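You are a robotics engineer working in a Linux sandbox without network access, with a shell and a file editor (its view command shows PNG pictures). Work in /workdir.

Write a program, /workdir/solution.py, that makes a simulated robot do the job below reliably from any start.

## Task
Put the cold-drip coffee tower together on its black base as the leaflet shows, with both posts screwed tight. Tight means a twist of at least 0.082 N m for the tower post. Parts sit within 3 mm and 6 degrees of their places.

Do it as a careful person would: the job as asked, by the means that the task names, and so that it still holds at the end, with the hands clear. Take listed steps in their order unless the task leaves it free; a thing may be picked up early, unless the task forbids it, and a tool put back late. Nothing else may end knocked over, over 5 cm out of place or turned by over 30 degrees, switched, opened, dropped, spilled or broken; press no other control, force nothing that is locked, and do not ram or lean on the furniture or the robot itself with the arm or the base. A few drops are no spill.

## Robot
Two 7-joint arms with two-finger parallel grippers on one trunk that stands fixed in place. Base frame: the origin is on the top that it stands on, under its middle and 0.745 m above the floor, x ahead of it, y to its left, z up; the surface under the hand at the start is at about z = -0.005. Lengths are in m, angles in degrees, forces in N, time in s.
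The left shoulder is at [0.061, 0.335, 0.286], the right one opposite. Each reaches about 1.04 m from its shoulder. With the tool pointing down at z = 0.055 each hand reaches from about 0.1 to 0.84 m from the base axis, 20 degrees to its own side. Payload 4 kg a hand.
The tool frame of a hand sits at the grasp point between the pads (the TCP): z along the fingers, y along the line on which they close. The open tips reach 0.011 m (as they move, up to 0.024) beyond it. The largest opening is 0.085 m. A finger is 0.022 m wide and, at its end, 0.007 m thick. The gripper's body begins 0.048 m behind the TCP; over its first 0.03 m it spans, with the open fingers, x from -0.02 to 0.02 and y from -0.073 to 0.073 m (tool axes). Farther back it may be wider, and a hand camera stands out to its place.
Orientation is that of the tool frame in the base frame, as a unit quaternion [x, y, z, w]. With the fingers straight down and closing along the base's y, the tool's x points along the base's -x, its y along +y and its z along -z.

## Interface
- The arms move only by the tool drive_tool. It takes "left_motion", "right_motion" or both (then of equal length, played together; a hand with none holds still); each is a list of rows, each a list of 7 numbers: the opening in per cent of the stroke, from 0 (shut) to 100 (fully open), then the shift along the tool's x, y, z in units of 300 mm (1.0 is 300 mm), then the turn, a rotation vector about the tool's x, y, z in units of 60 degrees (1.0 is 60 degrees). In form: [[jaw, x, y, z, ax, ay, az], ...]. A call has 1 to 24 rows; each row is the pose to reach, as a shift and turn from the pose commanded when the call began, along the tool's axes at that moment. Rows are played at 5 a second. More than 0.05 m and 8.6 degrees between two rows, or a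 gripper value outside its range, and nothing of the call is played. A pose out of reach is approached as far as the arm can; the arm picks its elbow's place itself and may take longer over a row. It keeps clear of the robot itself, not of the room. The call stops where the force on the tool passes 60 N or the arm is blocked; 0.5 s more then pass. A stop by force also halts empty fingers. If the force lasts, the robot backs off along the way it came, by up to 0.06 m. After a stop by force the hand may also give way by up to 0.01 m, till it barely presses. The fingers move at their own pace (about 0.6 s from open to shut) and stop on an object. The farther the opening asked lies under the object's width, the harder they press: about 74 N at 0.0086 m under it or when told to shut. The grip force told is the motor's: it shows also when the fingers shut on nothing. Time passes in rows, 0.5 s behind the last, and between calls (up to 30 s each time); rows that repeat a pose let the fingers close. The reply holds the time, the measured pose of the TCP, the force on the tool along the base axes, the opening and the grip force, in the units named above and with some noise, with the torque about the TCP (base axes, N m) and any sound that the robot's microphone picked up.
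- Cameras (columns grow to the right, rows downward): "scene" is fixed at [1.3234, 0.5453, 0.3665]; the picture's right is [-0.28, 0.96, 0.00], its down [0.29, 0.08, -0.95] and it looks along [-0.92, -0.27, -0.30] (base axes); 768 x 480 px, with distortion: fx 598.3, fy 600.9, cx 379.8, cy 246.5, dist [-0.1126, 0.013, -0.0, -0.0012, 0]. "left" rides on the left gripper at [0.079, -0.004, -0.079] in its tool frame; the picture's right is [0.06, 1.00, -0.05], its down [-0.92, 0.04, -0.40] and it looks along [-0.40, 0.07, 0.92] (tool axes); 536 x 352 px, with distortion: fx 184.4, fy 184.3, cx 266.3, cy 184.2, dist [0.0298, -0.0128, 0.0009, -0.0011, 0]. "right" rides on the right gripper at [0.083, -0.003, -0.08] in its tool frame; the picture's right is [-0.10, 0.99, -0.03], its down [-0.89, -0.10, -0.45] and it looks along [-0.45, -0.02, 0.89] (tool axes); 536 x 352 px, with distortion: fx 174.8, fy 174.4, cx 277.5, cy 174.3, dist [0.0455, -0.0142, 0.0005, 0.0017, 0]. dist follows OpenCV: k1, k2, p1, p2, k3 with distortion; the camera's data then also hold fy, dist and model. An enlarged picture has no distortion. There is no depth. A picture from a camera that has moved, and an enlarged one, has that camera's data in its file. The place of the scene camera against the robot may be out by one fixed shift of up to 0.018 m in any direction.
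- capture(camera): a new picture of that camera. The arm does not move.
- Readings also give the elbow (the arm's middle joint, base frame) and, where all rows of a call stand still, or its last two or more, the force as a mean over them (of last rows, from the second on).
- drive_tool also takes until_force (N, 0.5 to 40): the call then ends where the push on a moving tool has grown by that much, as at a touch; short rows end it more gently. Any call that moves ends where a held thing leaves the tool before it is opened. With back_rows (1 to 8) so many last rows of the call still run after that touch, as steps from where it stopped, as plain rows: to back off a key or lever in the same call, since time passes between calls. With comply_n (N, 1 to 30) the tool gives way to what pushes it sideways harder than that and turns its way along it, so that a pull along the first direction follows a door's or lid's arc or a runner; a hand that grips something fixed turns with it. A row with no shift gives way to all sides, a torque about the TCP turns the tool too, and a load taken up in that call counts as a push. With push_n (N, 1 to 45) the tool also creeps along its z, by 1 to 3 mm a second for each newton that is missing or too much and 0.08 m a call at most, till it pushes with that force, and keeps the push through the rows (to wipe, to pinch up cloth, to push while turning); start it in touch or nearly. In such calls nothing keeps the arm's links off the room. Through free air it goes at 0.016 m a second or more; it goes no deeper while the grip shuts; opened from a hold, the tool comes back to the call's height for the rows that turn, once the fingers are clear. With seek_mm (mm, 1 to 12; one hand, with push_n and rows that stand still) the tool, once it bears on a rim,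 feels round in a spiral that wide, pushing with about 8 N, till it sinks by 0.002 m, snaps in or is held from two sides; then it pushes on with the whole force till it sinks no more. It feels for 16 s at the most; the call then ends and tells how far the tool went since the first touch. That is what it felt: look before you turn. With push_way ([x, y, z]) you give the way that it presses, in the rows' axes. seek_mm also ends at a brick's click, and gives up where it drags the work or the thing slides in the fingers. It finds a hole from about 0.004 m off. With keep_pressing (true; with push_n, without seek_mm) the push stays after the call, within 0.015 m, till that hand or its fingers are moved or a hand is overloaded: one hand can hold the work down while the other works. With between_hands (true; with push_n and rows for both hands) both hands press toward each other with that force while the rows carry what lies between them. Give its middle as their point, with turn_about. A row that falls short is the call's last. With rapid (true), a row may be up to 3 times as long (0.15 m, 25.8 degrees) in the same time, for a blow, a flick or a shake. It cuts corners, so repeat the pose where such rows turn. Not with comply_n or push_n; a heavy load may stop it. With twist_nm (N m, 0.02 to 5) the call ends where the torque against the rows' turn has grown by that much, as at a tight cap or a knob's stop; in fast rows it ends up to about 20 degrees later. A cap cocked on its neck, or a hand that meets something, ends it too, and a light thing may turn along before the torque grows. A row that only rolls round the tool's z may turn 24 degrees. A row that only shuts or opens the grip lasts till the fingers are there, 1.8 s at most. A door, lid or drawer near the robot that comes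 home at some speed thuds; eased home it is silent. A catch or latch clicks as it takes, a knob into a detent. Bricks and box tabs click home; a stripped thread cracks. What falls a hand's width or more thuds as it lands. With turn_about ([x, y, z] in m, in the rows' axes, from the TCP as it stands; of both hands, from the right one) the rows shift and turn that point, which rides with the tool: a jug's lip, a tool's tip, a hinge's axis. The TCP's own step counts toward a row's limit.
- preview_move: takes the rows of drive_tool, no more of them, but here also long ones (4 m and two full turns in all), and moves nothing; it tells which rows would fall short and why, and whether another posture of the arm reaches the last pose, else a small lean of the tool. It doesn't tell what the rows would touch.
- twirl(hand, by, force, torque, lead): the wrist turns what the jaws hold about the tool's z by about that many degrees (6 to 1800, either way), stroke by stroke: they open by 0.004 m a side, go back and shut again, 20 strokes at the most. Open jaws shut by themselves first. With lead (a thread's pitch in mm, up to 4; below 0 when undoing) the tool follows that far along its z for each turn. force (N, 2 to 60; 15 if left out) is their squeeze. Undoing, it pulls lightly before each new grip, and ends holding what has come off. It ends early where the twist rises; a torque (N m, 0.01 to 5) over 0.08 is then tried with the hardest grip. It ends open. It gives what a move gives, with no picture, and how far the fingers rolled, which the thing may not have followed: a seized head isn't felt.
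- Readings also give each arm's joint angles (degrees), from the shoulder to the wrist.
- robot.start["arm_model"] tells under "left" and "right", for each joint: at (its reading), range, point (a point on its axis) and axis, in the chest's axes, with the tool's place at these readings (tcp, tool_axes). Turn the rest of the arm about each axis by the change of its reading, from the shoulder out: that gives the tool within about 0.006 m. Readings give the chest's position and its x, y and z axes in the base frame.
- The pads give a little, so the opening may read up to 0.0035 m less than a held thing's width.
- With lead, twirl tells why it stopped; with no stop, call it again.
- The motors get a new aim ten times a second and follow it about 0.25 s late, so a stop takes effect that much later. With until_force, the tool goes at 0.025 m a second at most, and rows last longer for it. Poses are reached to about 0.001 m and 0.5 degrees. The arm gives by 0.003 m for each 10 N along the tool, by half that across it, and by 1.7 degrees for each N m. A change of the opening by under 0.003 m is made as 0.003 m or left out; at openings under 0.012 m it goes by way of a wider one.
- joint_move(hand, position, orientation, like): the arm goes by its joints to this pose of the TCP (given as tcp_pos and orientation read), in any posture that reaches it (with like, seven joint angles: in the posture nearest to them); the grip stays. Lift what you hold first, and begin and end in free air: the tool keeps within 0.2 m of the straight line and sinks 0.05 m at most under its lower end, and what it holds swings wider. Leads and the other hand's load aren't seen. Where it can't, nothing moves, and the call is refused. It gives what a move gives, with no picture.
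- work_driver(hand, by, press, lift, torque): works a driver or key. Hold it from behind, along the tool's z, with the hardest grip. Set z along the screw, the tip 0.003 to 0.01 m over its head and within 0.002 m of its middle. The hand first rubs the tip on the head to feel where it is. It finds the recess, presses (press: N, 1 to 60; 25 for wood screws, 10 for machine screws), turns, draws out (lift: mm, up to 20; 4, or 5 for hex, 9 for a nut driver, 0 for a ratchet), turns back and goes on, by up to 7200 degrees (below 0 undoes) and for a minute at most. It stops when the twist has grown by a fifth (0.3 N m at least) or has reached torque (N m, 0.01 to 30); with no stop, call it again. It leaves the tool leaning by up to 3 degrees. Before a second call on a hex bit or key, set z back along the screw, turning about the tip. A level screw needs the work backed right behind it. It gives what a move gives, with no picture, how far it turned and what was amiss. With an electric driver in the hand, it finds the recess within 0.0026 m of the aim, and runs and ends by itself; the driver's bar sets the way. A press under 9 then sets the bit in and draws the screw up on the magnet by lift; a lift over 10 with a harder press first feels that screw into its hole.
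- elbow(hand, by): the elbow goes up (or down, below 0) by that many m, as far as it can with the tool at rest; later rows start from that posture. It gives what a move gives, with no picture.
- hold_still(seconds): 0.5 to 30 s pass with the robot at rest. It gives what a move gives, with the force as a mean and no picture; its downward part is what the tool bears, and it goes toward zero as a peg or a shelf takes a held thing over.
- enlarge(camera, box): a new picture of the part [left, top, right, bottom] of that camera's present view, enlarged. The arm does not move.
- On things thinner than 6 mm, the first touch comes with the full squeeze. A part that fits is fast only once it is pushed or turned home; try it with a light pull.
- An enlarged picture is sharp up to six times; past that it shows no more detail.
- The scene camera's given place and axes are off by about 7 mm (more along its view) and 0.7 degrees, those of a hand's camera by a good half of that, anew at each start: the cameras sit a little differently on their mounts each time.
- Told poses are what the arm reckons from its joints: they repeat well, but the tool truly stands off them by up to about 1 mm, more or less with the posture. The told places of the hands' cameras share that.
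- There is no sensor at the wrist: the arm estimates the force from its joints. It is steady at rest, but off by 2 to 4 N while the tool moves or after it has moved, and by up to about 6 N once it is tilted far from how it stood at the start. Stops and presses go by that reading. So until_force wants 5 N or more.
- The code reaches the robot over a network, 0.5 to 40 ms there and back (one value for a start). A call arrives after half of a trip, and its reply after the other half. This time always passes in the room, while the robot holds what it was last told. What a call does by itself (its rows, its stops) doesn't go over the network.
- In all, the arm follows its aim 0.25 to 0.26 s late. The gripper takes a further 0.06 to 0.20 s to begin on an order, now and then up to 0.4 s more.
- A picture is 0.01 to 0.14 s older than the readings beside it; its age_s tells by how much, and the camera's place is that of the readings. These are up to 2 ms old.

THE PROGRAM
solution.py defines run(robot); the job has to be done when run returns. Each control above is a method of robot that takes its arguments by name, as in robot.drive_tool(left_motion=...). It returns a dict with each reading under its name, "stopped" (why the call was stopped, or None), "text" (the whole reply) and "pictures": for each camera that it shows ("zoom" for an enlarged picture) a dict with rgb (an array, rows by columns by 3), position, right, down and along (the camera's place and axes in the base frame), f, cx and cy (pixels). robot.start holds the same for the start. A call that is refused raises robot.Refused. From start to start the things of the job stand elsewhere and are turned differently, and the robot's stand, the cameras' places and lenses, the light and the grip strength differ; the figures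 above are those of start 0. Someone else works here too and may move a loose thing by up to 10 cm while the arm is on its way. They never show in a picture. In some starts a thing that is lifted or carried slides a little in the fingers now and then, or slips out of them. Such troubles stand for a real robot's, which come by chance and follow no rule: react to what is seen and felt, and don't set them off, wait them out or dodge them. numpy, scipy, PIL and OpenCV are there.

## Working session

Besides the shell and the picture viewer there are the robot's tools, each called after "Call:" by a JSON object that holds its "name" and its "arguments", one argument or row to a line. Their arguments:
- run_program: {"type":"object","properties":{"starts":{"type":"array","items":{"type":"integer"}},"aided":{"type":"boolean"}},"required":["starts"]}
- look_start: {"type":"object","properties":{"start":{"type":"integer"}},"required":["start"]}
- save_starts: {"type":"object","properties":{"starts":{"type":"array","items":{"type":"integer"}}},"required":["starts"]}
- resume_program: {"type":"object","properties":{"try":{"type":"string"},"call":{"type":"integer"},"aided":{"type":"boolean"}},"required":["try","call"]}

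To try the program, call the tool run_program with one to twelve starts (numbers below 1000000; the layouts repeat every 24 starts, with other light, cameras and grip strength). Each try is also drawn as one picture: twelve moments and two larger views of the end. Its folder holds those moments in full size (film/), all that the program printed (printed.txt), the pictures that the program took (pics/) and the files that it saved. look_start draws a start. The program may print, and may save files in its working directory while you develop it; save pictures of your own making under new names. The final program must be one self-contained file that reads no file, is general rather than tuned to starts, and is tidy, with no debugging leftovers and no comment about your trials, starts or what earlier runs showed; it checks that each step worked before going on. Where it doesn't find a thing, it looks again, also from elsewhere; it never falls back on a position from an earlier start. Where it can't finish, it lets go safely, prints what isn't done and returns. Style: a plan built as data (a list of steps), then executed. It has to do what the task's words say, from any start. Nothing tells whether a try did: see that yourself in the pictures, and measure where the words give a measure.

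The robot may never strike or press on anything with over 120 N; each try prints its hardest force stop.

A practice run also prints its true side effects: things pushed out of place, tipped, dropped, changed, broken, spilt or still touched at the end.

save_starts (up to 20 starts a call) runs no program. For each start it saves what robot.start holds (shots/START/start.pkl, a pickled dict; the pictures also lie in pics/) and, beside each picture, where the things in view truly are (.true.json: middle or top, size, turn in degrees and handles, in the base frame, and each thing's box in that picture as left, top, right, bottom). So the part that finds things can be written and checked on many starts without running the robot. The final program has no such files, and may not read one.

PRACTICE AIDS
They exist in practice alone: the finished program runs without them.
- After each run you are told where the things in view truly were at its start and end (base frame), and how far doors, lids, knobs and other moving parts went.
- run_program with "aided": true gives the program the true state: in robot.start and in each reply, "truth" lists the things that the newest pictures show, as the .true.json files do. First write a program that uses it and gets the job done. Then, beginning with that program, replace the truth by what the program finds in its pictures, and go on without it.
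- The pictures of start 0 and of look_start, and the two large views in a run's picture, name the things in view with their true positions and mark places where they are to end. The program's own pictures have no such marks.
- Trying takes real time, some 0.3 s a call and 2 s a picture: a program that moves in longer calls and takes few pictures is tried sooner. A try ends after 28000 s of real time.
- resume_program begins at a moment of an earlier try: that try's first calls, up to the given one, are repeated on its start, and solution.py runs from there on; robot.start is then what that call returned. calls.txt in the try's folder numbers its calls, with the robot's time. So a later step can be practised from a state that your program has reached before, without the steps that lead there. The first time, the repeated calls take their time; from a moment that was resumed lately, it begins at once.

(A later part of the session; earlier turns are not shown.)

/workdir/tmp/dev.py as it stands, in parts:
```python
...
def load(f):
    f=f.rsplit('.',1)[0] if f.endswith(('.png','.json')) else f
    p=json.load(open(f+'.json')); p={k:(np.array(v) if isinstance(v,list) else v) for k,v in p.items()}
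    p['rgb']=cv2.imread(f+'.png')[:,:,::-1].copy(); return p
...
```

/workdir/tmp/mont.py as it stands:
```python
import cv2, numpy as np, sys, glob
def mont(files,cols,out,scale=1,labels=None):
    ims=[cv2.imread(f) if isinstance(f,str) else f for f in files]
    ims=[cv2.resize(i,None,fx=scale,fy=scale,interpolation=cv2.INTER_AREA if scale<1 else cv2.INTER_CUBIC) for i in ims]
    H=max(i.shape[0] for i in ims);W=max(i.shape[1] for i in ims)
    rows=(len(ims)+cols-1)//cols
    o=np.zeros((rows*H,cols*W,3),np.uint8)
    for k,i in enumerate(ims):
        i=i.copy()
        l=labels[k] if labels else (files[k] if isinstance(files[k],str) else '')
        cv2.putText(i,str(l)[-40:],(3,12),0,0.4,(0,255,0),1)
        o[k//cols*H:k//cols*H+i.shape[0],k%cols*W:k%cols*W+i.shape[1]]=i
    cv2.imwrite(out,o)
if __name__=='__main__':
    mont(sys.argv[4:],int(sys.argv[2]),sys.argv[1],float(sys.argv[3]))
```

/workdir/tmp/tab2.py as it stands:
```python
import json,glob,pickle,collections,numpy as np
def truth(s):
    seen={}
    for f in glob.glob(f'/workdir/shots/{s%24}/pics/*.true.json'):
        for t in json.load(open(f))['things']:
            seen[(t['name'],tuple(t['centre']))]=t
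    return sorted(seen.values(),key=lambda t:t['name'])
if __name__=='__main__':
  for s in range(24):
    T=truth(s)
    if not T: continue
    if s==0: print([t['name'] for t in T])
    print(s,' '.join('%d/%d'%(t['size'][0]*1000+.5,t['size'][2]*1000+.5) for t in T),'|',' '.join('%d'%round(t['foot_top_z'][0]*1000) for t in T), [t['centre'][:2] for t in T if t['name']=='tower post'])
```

View /workdir/tmp/a.png

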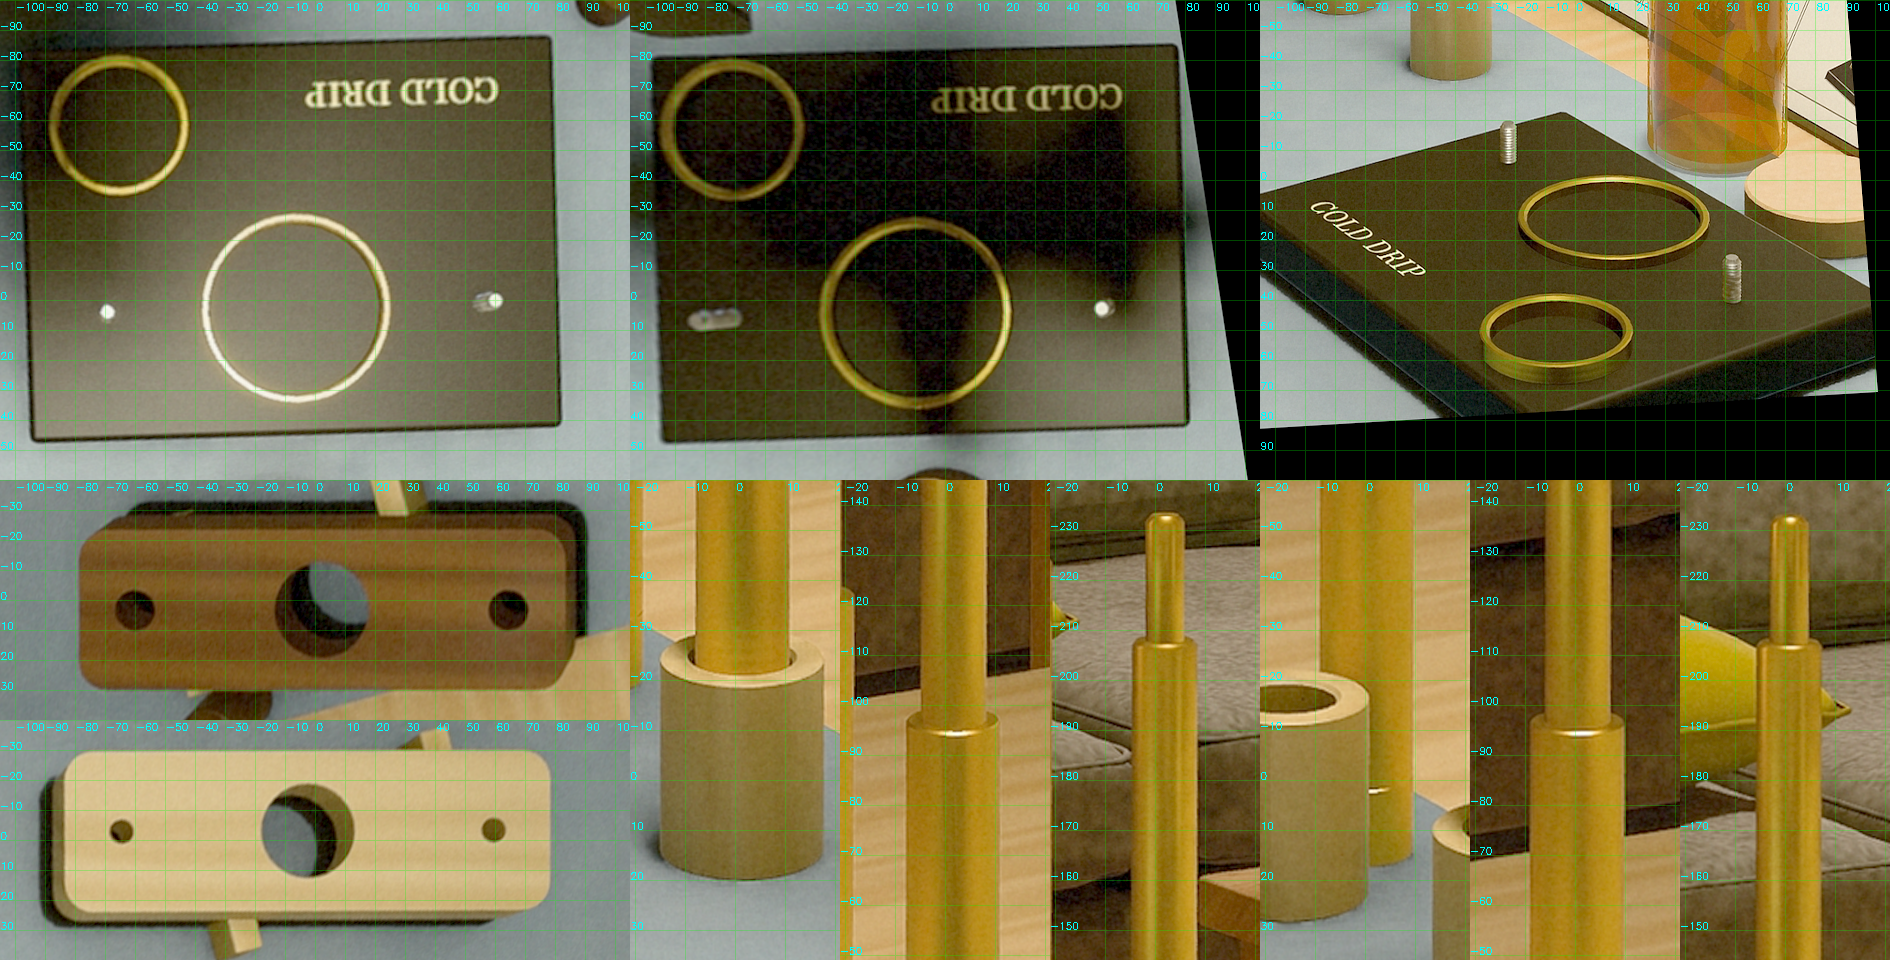

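```bash
cd /workdir; cat > src/10_geometry.py <<'E'
"""Builds the cold-drip coffee tower on its base, in the order of the leaflet.

The hands' cameras survey the bench and are calibrated on the base.  Things are
found and measured by fitting outlines of their shapes to edges in the
pictures.  PLAN lists the steps; each one picks a part, measures it in the
fingers, sets it on its seat under a force guard and checks how it sits.

Poses are 4 x 4 matrices in the robot's base frame.  Lengths are in metres,
except in the tables of shapes, which are in millimetres.
"""
import itertools
from collections import namedtuple

import cv2
import numpy as np
from scipy import ndimage
from scipy.spatial.transform import Rotation

MM = 1e-3
DEG = np.pi / 180
UP = np.array([0.0, 0.0, 1.0])


class Trouble(Exception):
    """A step has not worked out."""


# ---------------------------------------------------------------- geometry

def norm(v):
    return np.linalg.norm(v, axis=-1)


def unit(v):
    return v / np.maximum(norm(v), 1e-12)[..., None]


def dot(a, b):
    return np.einsum("...i,...i->...", a, b)


def angle(a, b):
    """The angle between two directions, in degrees."""
    return np.arccos(np.clip(dot(unit(a), unit(b)), -1, 1)) / DEG


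def pose(axes=np.eye(3), at=(0, 0, 0)):
    shape = np.broadcast_shapes(np.shape(axes)[:-2], np.shape(at)[:-1])
    out = np.zeros(shape + (4, 4))
    out[..., :3, :3], out[..., :3, 3], out[..., 3, 3] = axes, at, 1
    return out


def shift(x=0.0, y=0.0, z=0.0):
    return pose(at=np.stack(np.broadcast_arrays(x, y, z), -1))


def turn(axis, degrees):
    """A turn, or an array of turns, about "x", "y" or "z"."""
    i, j = {"x": (1, 2), "y": (2, 0), "z": (0, 1)}[axis]
    a = np.asarray(degrees) * DEG
    out = np.tile(np.eye(4), a.shape + (1, 1))
    out[..., i, i] = out[..., j, j] = np.cos(a)
    out[..., j, i], out[..., i, j] = np.sin(a), -np.sin(a)
    return out


def inv(p):
    return np.linalg.inv(p)


def apply(p, points):
    """Points given in the pose (or poses) p, in the outer frame."""
    return points @ np.swapaxes(p[..., :3, :3], -1, -2) + p[..., None, :3, 3]


def within(p, points):
    """Points of the outer frame, as seen from the pose p."""
    return (points - p[:3, 3]) @ p[:3, :3]


def nudged(p, step):
    """The pose shifted by step[:3] and turned about its origin by step[3:]."""
    return pose(Rotation.from_rotvec(step[3:]).as_matrix() @ p[:3, :3], p[:3, 3] + step[:3])


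def step_between(a, b):
    """The step with which nudged(a, step) is b."""
    return np.r_[b[:3, 3] - a[:3, 3], Rotation.from_matrix(b[:3, :3] @ a[:3, :3].T).as_rotvec()]


def aligned(p, axis):
    """The pose turned by the least that lays its z along axis."""
    way = unit(np.cross(p[:3, 2], axis) + 1e-9 * p[:3, 0])
    return nudged(p, np.r_[0, 0, 0, way * angle(p[:3, 2], axis) * DEG])


E
cat > src/20_shapes.py <<'E'
# ------------------------------------------------------------------ shapes

class Shape:
    """A profile of (radius, height) points turned about z.

    stretch draws it out to a rounded slab, bores are (x, radius) of holes
    through it, marks are painted circles, and extras are (shape, x, y) of
    pieces that stand on it.  Nothing is hidden behind a clear shape.
    """
    CELL, RIM, SPACING = 0.25, 12.0, 2.0

    def __init__(self, profile, stretch=(0, 0), bores=(), marks=(), extras=(), clear=False):
        self.profile, self.stretch = np.array(profile, float), np.array(stretch, float)
        self.bores, self.extras, self.clear = bores, extras, clear
        self.round = not self.stretch.any()
        self.foot, self.top = self.profile[:, 1].min(), self.profile[:, 1].max()
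        self.radius = self.profile[:, 0].max() + norm(self.stretch)
        self.middle = np.array([0, 0, (self.foot + self.top) / 2])
        self.extent = np.hypot(self.radius, (self.top - self.foot) / 2)
        edges = [self._edges(self.profile, self.stretch)]
        for r, z in marks:
            edges.append(self._circle(r, z, (1, 0), (1, 0), self.stretch))
        for x, r in bores:
            wall = np.array([(r + 1, self.top), (r, self.top), (r, self.foot), (r + 1, self.foot)])
            edges.append(self._edges(wall, np.zeros(2)) + np.r_[x, np.zeros(12)])
        edges += [shape.edges + np.r_[x, y, np.zeros(11)] for shape, x, y in extras]
        self.edges = np.vstack(edges)
        self._corner = np.array([0, self.foot - self.RIM])
        self._field = self._distance_field()

    def _circle(self, r, z, face_a, face_b, stretch):
        """Rows of (point, tangent, normals of both faces, 1) round the shape."""
        count = 4 * max(2, round(np.pi / 2 * r / self.SPACING))
        a = (np.arange(count) + 0.5) * 2 * np.pi / count
        out = np.c_[np.cos(a), np.sin(a)]
        xy = r * out + np.sign(out) * stretch
        for way in np.array([(1, 0), (0, 1), (-1, 0), (0, -1)]):
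            count = int(2 * abs(way[::-1]) @ stretch / self.SPACING)
            along = (np.arange(count)[:, None] + 0.5) / max(count, 1) * 2 - 1
            xy = np.vstack([xy, way * (stretch + r) + along * way[::-1] * stretch])
            out = np.vstack([out, np.tile(way, (count, 1))])
        one = np.ones(len(xy))
        return np.c_[xy, z * one, -out[:, 1], out[:, 0], 0 * one,
                     face_a[0] * out, face_a[1] * one, face_b[0] * out, face_b[1] * one, one]

    def _edges(self, profile, stretch):
        """The profile's corners, and lines on its walls that show only in outline."""
        runs = np.diff(profile, axis=0)
        faces = unit(runs[:, ::-1] * (1, -1))
        rows = [self._circle(*corner, a, b, stretch)
                for corner, a, b in zip(profile[1:], faces, faces[1:])]
        spin = turn("z", np.arange(2.5, 360, 5))[:, :3, :3]
        half = turn("z", 2.5)[:3, :3]
        for start, run, face in zip(profile, runs, faces):
            count = round(norm(run) / self.SPACING) if face[0] > 0.05 else 0
            normal = np.insert(face, 1, 0)
            for k in range(count):
                points = spin @ np.insert(start + run * (k + 0.5) / count, 1, 0)
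                points[:, :2] += np.sign(points[:, :2]) * stretch
                rows.append(np.c_[points, spin @ np.insert(unit(run), 1, 0), spin @ half @ normal,
                                  spin @ half.T @ normal, np.zeros(len(spin))])
        return np.vstack(rows)

    def _distance_field(self):
        size = (self.profile.max(0) + self.RIM - self._corner) / self.CELL
        solid = np.zeros(size[::-1].astype(int) + 1, np.uint8)
        corners = np.round((self.profile - self._corner) / self.CELL).astype(np.int32)
        cv2.fillPoly(solid, [corners], 1)
        inside = np.maximum(ndimage.distance_transform_edt(solid) - 1, 0)
        return ((ndimage.distance_transform_edt(1 - solid) - inside) * self.CELL).T

    def distance(self, points):
        """How far points lie outside the shape (below 0: inside)."""
        out = np.maximum(np.abs(points[..., :2]) - self.stretch, 0)
        r = np.hypot(out[..., 0], out[..., 1]) / self.CELL
        z = (points[..., 2] - self._corner[1]) / self.CELL
        i, j = np.minimum(r, self._field.shape[0] - 1), np.clip(z, 0, self._field.shape[1] - 1)
        far = self._field[(i + 0.5).astype(int), (j + 0.5).astype(int)]
        far = far + np.hypot(r - i, z - j) * self.CELL
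        for x, radius in self.bores:
            far = np.maximum(far, radius - np.hypot(points[..., 0] - x, points[..., 1]))
        for shape, x, y in self.extras:
            far = np.minimum(far, shape.distance(points - (x, y, 0)))
        return far

    def outline(self, eye, most):
        """Up to most edge points that show from eye: points, tangents, weights."""
        edges = self.edges
        sight = eye - edges[:, :3]
        a, b = dot(sight, edges[:, 6:9]) > 0, dot(sight, edges[:, 9:12]) > 0
        weight = np.where(a != b, 1.0, 0.5 * edges[:, 12] * (a | self.clear))
        shown = np.flatnonzero(weight)
        shown = shown[np.argsort(np.arange(len(shown)) * 0.618034 % 1)[:most * 3 // 2]]
        if not self.clear:
            steps = np.geomspace(1, min(2 * self.extent, 80), 28)[:, None, None]
            rays = edges[shown, :3] + steps * unit(sight[shown])
            shown = shown[self.distance(rays).min(0) > -0.2]
        shown = shown[:most]
        return edges[shown, :3], edges[shown, 3:6], weight[shown]


def ring(inner, outer, height):
    return Shape([(inner, 0), (outer, 0), (outer, height), (inner, height), (inner, 0), (outer, 0)])


def slab(length, width, height, corner, **more):
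    return Shape([(0, 0), (corner, 0), (corner, height), (0, height)],
                 stretch=(length / 2 - corner, width / 2 - corner), **more)


class Thing:
    """A shape at a pose; scale is in metres for each millimetre of the shape."""

    def __init__(self, kind, place, scale):
        self.kind, self.shape, self.pose, self.scale = kind, SHAPES[kind], place, scale

    def at(self, place):
        return Thing(self.kind, place, self.scale)

    def point(self, x, y, z):
        return apply(self.pose, np.array([[x, y, z]]) * self.scale)[0]

    @property
    def middle(self):
        return self.point(*self.shape.middle)

    @property
    def axis(self):
        return self.pose[:3, 2]

    @property
    def extent(self):
        return self.shape.extent * self.scale

    def distance(self, points):
        return self.shape.distance(within(self.pose, points) / self.scale) * self.scale

    def skin(self, most=150):
        """Points spread over the thing's surface."""
        edges = self.shape.edges
        chosen = np.argsort(np.arange(len(edges)) * 0.618034 % 1 / (1 + 3 * edges[:, 12]))[:most]
        return apply(self.pose, edges[chosen, :3] * self.scale)

    def outline(self, eye, most):
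        points, tangents, weight = self.shape.outline(within(self.pose, eye) / self.scale, most)
        return apply(self.pose, points * self.scale), tangents @ self.pose[:3, :3].T, weight

    def hides(self, points, eye):
        """Which of the points this thing hides from eye."""
        sight = unit(eye - points)
        along = dot(self.middle - points, sight)
        near = norm(points + np.maximum(along, 0)[:, None] * sight - self.middle) < self.extent
        if self.shape.clear or not near.any():
            return np.zeros(len(points), bool)
        steps = along[near] + np.arange(-self.extent, self.extent, 4 * MM)[:, None]
        steps = np.clip(steps, 2 * MM, norm(eye - points[near]))
        near[near] = self.distance(points[near] + steps[..., None] * sight[near]).min(0) < 0
        return near


E
cat > src/25_kit.py <<'E'
POST_X, POST_Y = 62.0, -20.0
TAMPER_X, TAMPER_Y = -57.5, 41.5
STUD = Shape([(2.7, 0), (2.7, 14), (1.9, 15), (0, 15), (0, 0)])
SHAPES = {
    "base": Shape([(0, -16), (2, -16), (2, -0.8), (1.2, 0), (0, 0)], stretch=(86, 63), extras=[
        (ring(28.7, 31.4, 3.2), 0, POST_Y), (ring(20.2, 23, 5), TAMPER_X, TAMPER_Y),
        (STUD, -POST_X, POST_Y), (STUD, POST_X, POST_Y)]),
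    "post": Shape([(0, 0), (9.3, 0), (9.3, 109), (6.4, 109), (6.4, 219.5), (3.7, 219.5), (3.7, 244), (2.8, 245), (0, 245)]),
    "cork pad": Shape([(0, 0), (27.7, 0), (27.7, 12.6), (27, 13.3), (0, 13.3)]),
    "tamper": Shape([(0, 0), (19.2, 0), (19.2, 7.5), (7.6, 7.5), (7.6, 27), (13.5, 33), (13.5, 47.5), (8, 53.7), (0, 53.7)]),
    "carafe": Shape([(0, 0), (25.8, 0), (25.8, 65), (24, 65), (24, 3), (0, 3)], clear=True),
    "funnel": Shape([(5, 0), (23, 0), (23, 8), (27, 8), (27, 19.2), (23.5, 19.2), (5, 3), (5, 0)]),
    "dark shelf": slab(165, 54, 7.6, 10, bores=[(-POST_X, 6.6), (0, 15.6), (POST_X, 6.6)]),
    "cup": Shape([(0, 0), (15.2, 0), (15.2, 13), (26, 13), (26, 63), (23.6, 63), (23.6, 16), (0, 16)],
                 marks=[(26.3, 17), (26.3, 29)], clear=True),
    "basket": Shape([(0, 0), (22.8, 0), (22.8, 37), (26.9, 37), (26.9, 49.8), (22.2, 49.8), (21.2, 2), (0, 2)]),
    "spreader": Shape([(0, 0), (21.5, 0), (21.5, 5.5), (25.9, 5.5), (25.9, 16.3), (25, 17.3), (0, 17.3)]),
    "pale shelf": slab(165, 54, 7.6, 10, bores=[(-POST_X, 3.95), (0, 15.6), (POST_X, 3.95)]),
    "valve": Shape([(0, 0), (1.7, 0), (4, 11), (8.5, 11), (8.5, 20), (15.2, 20), (15.2, 26), (20, 26), (20, 47.8), (12, 47.8), (10.4, 46.3), (10.4, 32), (0, 32)]),
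    "knob": Shape([(0, 0), (10.6, 0), (10.6, 18), (8.2, 23.5), (4, 26), (0, 26)]),
    "flask": Shape([(0, 0), (9.7, 0), (9.7, 15), (26.9, 15), (26.9, 81.4), (25, 81.4), (25, 18), (0, 18)],
                   marks=[(27.1, 26 + 11.5 * k + e) for k in range(5) for e in (-0.8, 0.8)], clear=True),
    "lid": Shape([(0, 0), (24.3, 0), (24.3, 6.5), (27.7, 6.5), (27.7, 10.5), (25.5, 12.8), (9.3, 12.8), (9.3, 27), (6.5, 29.7), (0, 29.7)]),
    "post stand": Shape([(10.8, 0), (16, 0), (16, 39), (13, 39), (10.8, 37), (10.8, 0)]),
}


E
cat > src/30_vision.py <<'E'
# ------------------------------------------------------------------ vision

def told_pose(data):
    return pose(np.c_[data["right"], data["down"], data["along"]], data["position"])


class Picture:
    """An undistorted picture; blockers are the robot's spheres (x, y, z, radius)."""

    def __init__(self, camera, data, blockers):
        self.camera, self.told, self.blockers = camera, told_pose(data), blockers
        self.f, self.centre = data["f"], np.array([data["cx"], data["cy"]])
        self.rgb = data["rgb"]
        self.size = np.array(self.rgb.shape[1::-1])
        self.covered = data.get("covered", np.ones(self.rgb.shape[:2], bool))
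        self.nudge = np.eye(4)
        self._tones, self._grain = None, {}

    @property
    def pose(self):
        return self.told @ self.camera.fix @ self.nudge

    @property
    def eye(self):
        return self.pose[:3, 3]

    @property
    def tones(self):
        """The picture, smoothed and with its shadows lifted."""
        if self._tones is None:
            self._tones = cv2.GaussianBlur(20 * np.sqrt(self.rgb.astype(np.float32) + 12), (0, 0), 0.7)
        return self._tones

    def pixels(self, points):
        seen = within(self.pose, points)
        return seen[..., :2] / np.maximum(seen[..., 2:], 1e-3) * self.f + self.centre

    def shows(self, points, others=()):
        """Which points lie in the picture, hidden neither by the robot nor by others."""
        eye, pixels = self.eye, self.pixels(points)
        shown = ((pixels > 3) & (pixels < self.size - 4)).all(1)
        shown[shown] = self.covered[tuple(pixels[shown, ::-1].astype(int).T)]
        if shown.any():
            sight, centres = points[shown] - eye, self.blockers[:, :3] - eye
            along = unit(sight) @ centres.T
            nearest = np.clip(along, 0, norm(sight)[:, None])
            apart = dot(centres, centres) - 2 * along * nearest + nearest ** 2
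            shown[shown] = (apart > (self.blockers[:, 3] + 1.5 * MM) ** 2).all(1)
        for other in others:
            shown[shown] = ~other.hides(points[shown], eye)
        return shown

    def sample(self, image, pixels):
        flat = pixels.reshape(len(pixels), -1, 2).astype(np.float32)
        values = cv2.remap(image, flat, None, cv2.INTER_LINEAR, borderMode=cv2.BORDER_REPLICATE)
        return values.reshape(pixels.shape[:-1] + (-1,))

    def grain(self, blur):
        """Edges as complex numbers of twice their normal's angle, blurred by so many pixels."""
        if blur not in self._grain:
            smooth = cv2.GaussianBlur(self.tones, (0, 0), 0.7)
            slope = cv2.Scharr(smooth, -1, 1, 0) / 32 + 1j * cv2.Scharr(smooth, -1, 0, 1) / 32
            field = (slope ** 2).mean(2)
            field /= np.abs(field) + 2.5 ** 2
            parts = cv2.GaussianBlur(np.dstack([field.real, field.imag]), (0, 0), blur)
            self._grain[blur] = parts.view(np.complex64)[..., 0] * self.covered
        return self._grain[blur]


Trace = namedtuple("Trace", "picture points weight normals pixels across depth offsets strength")
Fit = namedtuple("Fit", "thing score seen traces")


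def trace(thing, picture, reach, others, most):
    """Look for edges to both sides of the thing's outline, up to reach away."""
    points, tangents, weight = thing.outline(picture.eye, most)
    weight = weight / weight.sum()
    shown = picture.shows(points, others) & (norm(np.cross(tangents, unit(points - picture.eye))) > 0.15)
    if shown.sum() < 8:
        return None
    points, tangents, weight = points[shown], tangents[shown], weight[shown]
    pixels = picture.pixels(points)
    along = picture.pixels(points + MM * tangents) - pixels
    across = unit(along)[:, ::-1] * (1, -1)
    normals = unit(np.cross(tangents, points - picture.eye))
    depth = MM / dot(picture.pixels(points + MM * normals) - pixels, across)
    normals, depth = normals * np.sign(depth)[:, None], np.abs(depth)
    span = int(reach / np.median(depth)) + 3
    steps = np.arange(-span, span + 1)
    along = unit(along) * np.clip(0.7 * norm(along), 1.2, 3.0)[:, None]
    grid = (pixels[:, None, None] + steps[:, None, None] * across[:, None, None]
            + np.linspace(-1, 1, 5)[:, None] * along[:, None, None])
    tones = picture.sample(picture.tones, grid).mean(2)
    slope = np.sqrt(((tones[:, 2:] - tones[:, :-2]) ** 2).mean(2)) / 2
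    before, here, after = slope[:, :-2], slope[:, 1:-1], slope[:, 2:]
    strength = here ** 2 / (here ** 2 + 1.6 ** 2) * (0.7 + 0.3 * here / (here + 8))
    strength *= (here > before) & (here >= after)
    offsets = steps[2:-2] + (after - before) / np.maximum(2 * (2 * here - before - after), 1e-6)
    best = np.argsort(-strength, axis=1)[:, :int(np.clip(reach / MM + 1, 3, 8))]
    strength, offsets = (np.take_along_axis(a, best, 1) for a in (strength, offsets))
    offsets = np.where(strength > 0, offsets, 0) * depth[:, None]
    return Trace(picture, points, weight, normals, pixels, across, depth, offsets, strength)


def levers(normals, arms):
    """How far edges move along their normals for a shift and for a turn."""
    return np.c_[normals, np.cross(arms, normals)]


def match(traces, pivot, slack, doubt, starts, lean):
    """The step about pivot, in units of slack, that lays the traces on edges.

    slack is a 6 x 6 matrix whose columns are the expected steps, lean is the
    step already made, and each picture may be out by about doubt.
    """
    blocks = []
    for k, t in enumerate(traces):
        own = np.zeros((len(t.points), 2 * len(traces)))
        own[:, 2 * k:2 * k + 2] = t.across * doubt
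        blocks.append(np.c_[levers(t.normals, t.points - pivot) @ slack, own])
    effect = np.vstack(blocks)
    weight, depth = (np.concatenate([getattr(t, name) for t in traces]) for name in ("weight", "depth"))
    count = min(t.offsets.shape[1] for t in traces)
    offsets, strength = (np.vstack([getattr(t, name)[:, :count] for t in traces]).T.astype(np.float32)
                         for name in ("offsets", "strength"))
    fine = np.hypot(0.2 * MM, 0.6 * depth)
    lean = np.r_[lean, np.zeros(2 * len(traces))]
    steps = np.random.default_rng(0).normal(size=(25 * starts, len(lean)))
    steps[0], steps[:, 6:] = 0, 0

    def agreement(width):
        miss = offsets - (steps @ effect.T).astype(np.float32)[:, None]
        return strength * np.exp(np.maximum(-0.5 * (miss / width.astype(np.float32)) ** 2, -30))

    def ranked(width):
        merit = agreement(width).max(1) @ weight / weight.sum()
        return np.argsort(0.002 * dot(steps + lean, steps + lean) - merit)

    wide = np.clip(0.3 * np.sqrt((effect ** 2).sum(1).mean()), 0.5 * MM, 2.5 * MM) if starts > 1 else 0.4 * MM
    steps = steps[np.r_[0, ranked(np.hypot(fine, wide))[:starts - 1]]]
    for extra in np.r_[np.geomspace(max(wide, doubt), 0.15 * MM, 8), 0, 0, 0]:
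        width = np.hypot(fine, extra)
        share = agreement(width) ** 2
        share /= share.sum(1, keepdims=True) + 0.02
        share *= (30 * weight / np.hypot(fine, extra / 2) ** 2).astype(np.float32)
        stiff = (effect.T * share.sum(1)[:, None]) @ effect + np.eye(len(lean))
        steps = np.linalg.solve(stiff, ((share * offsets).sum(1) @ effect - lean)[..., None])[..., 0]
    steps = steps[ranked(fine)[:1]]
    share = agreement(1.4 * fine)[0]
    cuts = np.cumsum([len(t.points) for t in traces])[:-1]
    found = np.split(np.take_along_axis(offsets, share.argmax(0)[None], 0)[0], cuts)
    return steps[0, :6], [t._replace(offsets=o, strength=s)
                          for t, o, s in zip(traces, found, np.split(share.max(0), cuts))]


def fit(thing, pictures, shifts, turns, frame=None, others=(), doubt=0.3 * MM, starts=10, most=300):
    """Fit the thing's pose to the pictures.

    shifts (mm) and turns (degrees) tell by how much it may be off, along and
    about the axes of frame.  The score tells which share of the visible
    outline lies on edges, and seen how many whole outlines were visible.
    """
    frame = pose(at=thing.middle) if frame is None else frame
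    slack = np.kron(np.eye(2), frame[:3, :3]) * np.r_[np.multiply(shifts, MM), np.multiply(turns, DEG)]
    arm = norm(thing.middle - frame[:3, 3]) + thing.extent
    reach = 2 * np.hypot(max(shifts) * MM, 0.7 * arm * max(turns) * DEG) + 2 * doubt + MM
    lean, traces = np.zeros(6), []
    for reach, starts in ((min(reach, 25 * MM), starts), (2 * MM + 2 * doubt, 1)):
        traces = [t for t in (trace(thing, p, reach, others, most) for p in pictures) if t]
        if not traces:
            return Fit(thing, 0.0, 0.0, [])
        step, traces = match(traces, frame[:3, 3], slack, doubt, starts, lean)
        traces = [t._replace(points=within(thing.pose, t.points) / thing.scale) for t in traces]
        moved = nudged(frame, slack @ step)
        thing, frame, lean = thing.at(moved @ inv(frame) @ thing.pose), moved, lean + step
    seen = sum(t.weight.sum() for t in traces)
    return Fit(thing, sum(t.weight @ t.strength for t in traces) / seen, seen, traces)


def adjust(fits):
    """Refine the cameras' mounts, the things' poses and their common scale together."""
    things = [f.thing for f in fits]
    pictures = list(dict.fromkeys(t.picture for f in fits for t in f.traces))
    cameras = list(dict.fromkeys(p.camera for p in pictures))
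    columns = {item: np.arange(6 * k, 6 * k + 6) for k, item in enumerate(things + pictures + cameras)}
    size = 6 * len(columns) + 1
    for width in (10, 3, 1, 0.5, 0.3, 0.3):
        stiff, pull = np.zeros((size, size)), np.zeros(size)
        stiff[-1, -1] = 0.04 ** -2
        priors = [(t, np.zeros(6), [20] * 3 + [10] * 3) for t in things]
        priors += [(t, step_between(aligned(t.pose, UP), t.pose), [20, 20, 20, 0.02, 0.02, 10])
                   for t in things if t.kind == "base"]
        priors += [(p, step_between(np.eye(4), p.nudge), [0.5] * 3 + [0.06] * 3) for p in pictures]
        priors += [(c, step_between(np.eye(4), c.fix), c.doubt) for c in cameras]
        for item, off, spread in priors:
            firm = (np.multiply(spread, [MM] * 3 + [DEG] * 3)) ** -2.0
            stiff[columns[item], columns[item]] += firm
            pull[columns[item]] -= firm * off
        for f in fits:
            for t in f.traces:
                view, points = t.picture.pose, apply(f.thing.pose, t.points * f.thing.scale)
                miss = t.offsets - dot(t.picture.pixels(points) - t.pixels, t.across) * t.depth
                arms = points - f.thing.pose[:3, 3]
                own = -levers(t.normals @ view[:3, :3], within(view, points))
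                effect = np.c_[levers(t.normals, arms), own, own, dot(t.normals, arms)]
                weight = 30 * t.weight * t.strength / (1 + (miss / (width * MM)) ** 2)
                weight /= (0.2 * MM) ** 2 + (0.6 * t.depth) ** 2
                where = np.r_[columns[f.thing], columns[t.picture], columns[t.picture.camera], size - 1]
                stiff[np.ix_(where, where)] += (effect.T * weight) @ effect
                pull[where] += (effect.T * weight) @ miss
        step = np.linalg.solve(stiff, pull)
        for thing in things:
            thing.pose, thing.scale = nudged(thing.pose, step[columns[thing]]), thing.scale * (1 + step[-1])
        for picture in pictures:
            picture.nudge = picture.nudge @ nudged(np.eye(4), step[columns[picture]])
        for camera in cameras:
            camera.fix = camera.fix @ nudged(np.eye(4), step[columns[camera]])


def search(things, pictures, patches, pitch, blur, count):
    """Slide each thing level over square patches; return the count best places.

    things stand at x = y = 0, and patches are (x, y, half width).
    """
    found = []
    for x, y, half in patches:
        ticks = np.arange(-half - pitch / 2, half + pitch, pitch)
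        slides = np.stack(np.meshgrid(ticks, ticks, [0.0], indexing="ij"), -1).reshape(-1, 3)
        views = [p for p in pictures if p.shows(np.array([[x, y, things[0].middle[2]]]) + slides[::37]).any()]
        for thing in things:
            thing = thing.at(shift(x, y) @ thing.pose)
            total, seen = np.zeros(len(slides)), np.full(len(slides), 0.7)
            for picture in views:
                points, tangents, weight = thing.outline(picture.eye, 60)
                along = unit(picture.pixels(points + MM * tangents) - picture.pixels(points))
                wanted = -(along[:, 0] - 1j * along[:, 1]) ** 2 * weight / weight.sum()
                view = picture.pose
                a, b, c = (within(view, points).T.astype(np.float32)[:, None]
                           + (slides @ view[:3, :3]).T.astype(np.float32)[..., None])
                c = np.float32(picture.f) / np.maximum(c, 0.01)
                columns = np.clip(a * c + np.float32(picture.centre[0] + 0.5), 0, picture.size[0] - 1)
                rows = np.clip(b * c + np.float32(picture.centre[1] + 0.5), 0, picture.size[1] - 1)
                values = picture.grain(blur).take(rows.astype(int) * picture.size[0] + columns.astype(int))
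                total += (values @ wanted.astype(np.complex64)).real
                seen += (values != 0) @ weight / weight.sum()
            merit = (total / seen).reshape(len(ticks), -1)
            peaks = merit == ndimage.maximum_filter(merit, 3, mode="constant", cval=np.inf)
            found += [(merit.flat[k], thing, slides[k]) for k in np.flatnonzero(peaks & (merit > 0.02))]
    best = []
    for merit, thing, slide in sorted(found, key=lambda item: -item[0]):
        thing = thing.at(shift(*slide) @ thing.pose)
        thing.merit = merit
        if all(norm(thing.middle - other.middle) > 12 * MM or angle(thing.axis, other.axis) > 40
               for other in best):
            best.append(thing)
            if len(best) == count:
                break
    return best


E
cat > tmp/lib.py <<'E'
import os,sys,glob,json,pickle,time
os.environ.setdefault('OMP_NUM_THREADS','1'); os.environ.setdefault('OPENBLAS_NUM_THREADS','1')
sys.path.insert(0,'/workdir/tmp')
from mont import mont
from tab2 import truth
from dev import load, rect
for _f in sorted(glob.glob('/workdir/src/[0-8]*.py')): exec(compile(open(_f).read(),_f,'exec'))
np.set_printoptions(precision=2,suppress=True,linewidth=160)
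NAMES={'cork pad':'cork pad','coffee tamper':'tamper','small carafe':'carafe','funnel top':'funnel','dark tower shelf':'dark shelf','pale tower shelf':'pale shelf','brewing cup':'cup','filter basket':'basket','water spreader':'spreader','post knob':'knob','drip valve':'valve','water flask':'flask','flask lid':'lid','tower post':'post','base':'base'}
class Cam:
    def __init__(s,name): s.name=name; s.fix=np.eye(4); s.doubt=[10]*3+[0.7]*3 if name=='scene' else [3]*3+[0.4]*3
def true_things(s,scale):
    out=[]
    for t in truth(s):
        k=NAMES[t['name']]; th=Thing(k,shift(*t['centre'])@turn('z',t['yaw'])@shift(*(-SHAPES[k].middle*scale)),scale); th.tilt=t['tilt']; out.append(th)
    return out
def draw(pic,things,zoom=1,crop=None,others=(),gamma=0.7,most=400,size=None):
    im=(255*(pic.rgb[:,:,::-1]/255.)**gamma).astype(np.uint8); o=np.zeros(2)
    if crop is not None:
        u=pic.pixels(crop.skin()); c=(u.min(0)+u.max(0))/2; h=(u.max(0)-u.min(0)).max()*0.6+4
        zoom=(size or 300)/(2*h); o=c-h; W=H=size or 300
    else: W,H=(pic.size*zoom).astype(int)
    im=cv2.warpAffine(im,np.array([[zoom,0,-o[0]*zoom],[0,zoom,-o[1]*zoom]]),(W,H),flags=cv2.INTER_CUBIC)
    for t in things:
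        P,T,w=t.outline(pic.eye,most); sh=pic.shows(P,[x for x in others if x is not t])
        for u,ww,s_ in zip((pic.pixels(P)-o)*zoom,w,sh):
            if 0<=u[0]<W-1 and 0<=u[1]<H-1 and s_: cv2.circle(im,(int(u[0]*16),int(u[1]*16)),12,(0,255,0) if ww==1 else (255,0,255),-1,cv2.LINE_8,4)
    return im
E
cat > tmp/t.py <<'E'
from lib import *
cams={n:Cam(n) for n in('left','scene')}; P=[]
for run in ('005_start7','006_start7'):
    L=pickle.load(open(f'/workdir/runs/{run}/log.pkl','rb')); fs=sorted(glob.glob(f'/workdir/runs/{run}/pics/*zoom.png'))
    for l,f in zip(L,fs):
        p=Picture(cams[l['hand']],load(f),np.zeros((0,4))); p.tag=NAMES[l['tag']]; P.append(p)
sc=256/245*MM
base=Thing('base',shift(0.458,-0.068,0.026)@turn('z',-49.5)@shift(-0.008,0.018),sc)
B=[p for p in P if p.tag=='base']
t=time.time()
F=[fit(base,[p],(6,6,6),(0.3,0.3,2),starts=30) for p in B]; print(time.time()-t)
for f in F: print(f.score,f.thing.pose[:3,3]*1e3)
f=Fit(F[1].thing,0,0,[t for f in F for t in f.traces]); adjust([f]); base=f.thing
f=fit(base,B,(1,1,1),(.1,.1,.5)); adjust([f]); base=f.thing; print(f.score,base.pose[:3,3]*1e3,base.scale,sc)
for c in cams.values(): print(c.name,step_between(np.eye(4),c.fix)/([MM]*3+[DEG]*3))
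for c in B: print(step_between(np.eye(4),c.nudge)/([MM]*3+[DEG]*3))
mont([draw(p,[base],crop=base,size=620,most=700) for p in B[:6]],3,'/workdir/tmp/a.png')
E
cd tmp; python3 t.py
```

```text
0.2586236000061035
0.5045808444752095 [461.67 -35.62  19.78]
0.5918767028581827 [468.17 -47.6   33.16]
0.5445889122589429 [463.21 -47.64  28.48]
0.5524793314281269 [467.22 -47.39  27.33]
0.524242289681934 [467.36 -51.94  28.48]
0.5302172092861945 [465.8  -49.23  22.73] 0.00107108524397424 0.0010448979591836736
left [ 3.06 -1.11 -0.54  0.32 -0.01 -0.09]
scene [-8.37 -2.33 -7.38  0.32  0.29 -0.31]
[-0.02 -0.01 -0.02  0.    0.   -0.  ]
[-0.08 -0.37 -0.06  0.04 -0.01  0.  ]
[-0.01  0.11 -0.29 -0.02 -0.   -0.  ]
[ 0.02 -0.02 -0.2  -0.   -0.   -0.  ]
[ 0.15  0.26  0.53 -0.01  0.01 -0.  ]
```

View /workdir/tmp/a.png

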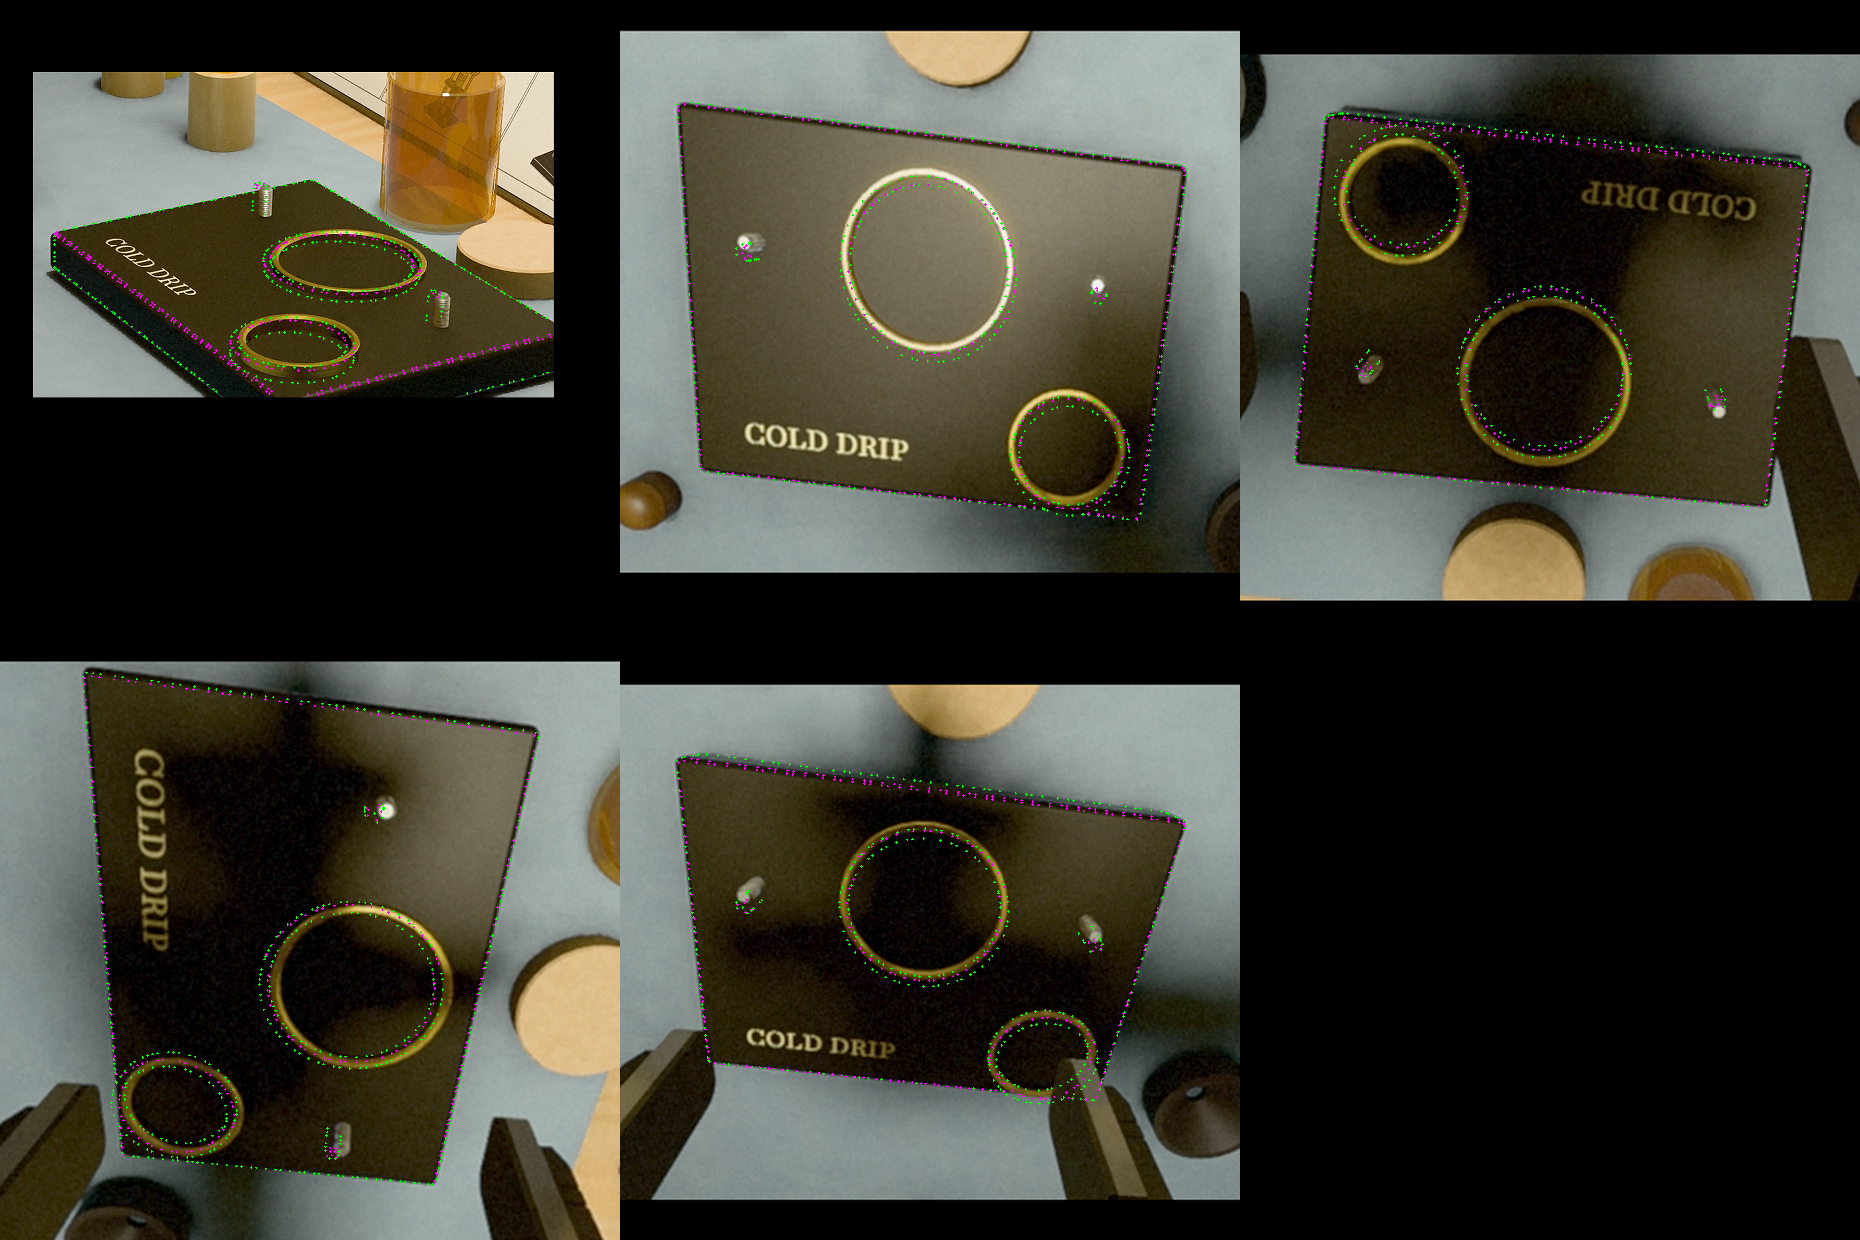

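```bash
cd /workdir; cat > tmp/t.py <<'E'
from lib import *
S=[s for s in range(24) if s!=4]
A=np.array([[v for t in truth(s) for v in t['size']] for s in S])*1000
N=[(t['name'],i) for t in truth(0) for i in range(3)]
from scipy.optimize import minimize
def f(x):
    sc=np.r_[1,1+x[:22]/100]; r=A-sc[:,None]*(A[0]+x[22:]); return ((r/0.5)**8).sum()
x0=np.r_[(A[1:,-10]/A[0,-10]-1)*100,np.zeros(A.shape[1])]
x=minimize(f,x0).x; sc=np.r_[1,1+x[:22]/100]; d=A[0]+x[22:]
print(abs(A-sc[:,None]*d).max())
json.dump(dict(zip(S,sc)),open('/workdir/tmp/scales.json','w')); print(dict(zip(S,sc.round(4).tolist())))
for k in range(0,len(d),3): print(N[k][0],d[k:k+3],d[k:k+3]/1.0856)
E
cd tmp; python3 t.py
```

```text
0.5541162374756397
{0: 1.0, 1: 1.0452, 2: 1.0121, 3: 0.9921, 5: 1.0203, 6: 0.9844, 7: 1.0452, 8: 0.9815, 9: 0.9889, 10: 0.9805, 11: 0.9757, 12: 0.9889, 13: 0.9745, 14: 0.9921, 15: 1.0452, 16: 1.0408, 17: 1.0181, 18: 0.9672, 19: 1.033, 20: 1.0262, 21: 0.9965, 22: 0.9965, 23: 1.0203}
brewing cup [52.99 52.99 63.13] [48.81 48.81 58.15]
coffee tamper [38.34 38.34 53.62] [35.32 35.32 49.39]
cork pad [55.44 55.44 13.41] [51.07 51.07 12.35]
dark tower shelf [164.63  53.62   7.69] [151.65  49.39   7.08]
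drip valve [40.21 40.21 47.87] [37.04 37.04 44.09]
filter basket [53.62 53.62 49.8 ] [49.39 49.39 45.87]
flask lid [55.44 55.44 29.66] [51.07 51.07 27.32]
funnel top [53.62 53.62 19.17] [49.39 49.39 17.66]
pale tower shelf [164.63  53.62   7.69] [151.65  49.39   7.08]
post knob [21.05 21.05 25.87] [19.39 19.39 23.83]
post knob [21.05 21.05 25.87] [19.39 19.39 23.83]
small carafe [51.72 51.72 65.1 ] [47.64 47.64 59.97]
tower post [ 18.78  18.78 244.87] [ 17.3   17.3  225.57]
tower post [ 18.78  18.78 244.87] [ 17.3   17.3  225.57]
water flask [54.2  54.2  81.28] [49.93 49.93 74.87]
water spreader [51.72 51.72 17.26] [47.64 47.64 15.9 ]
```

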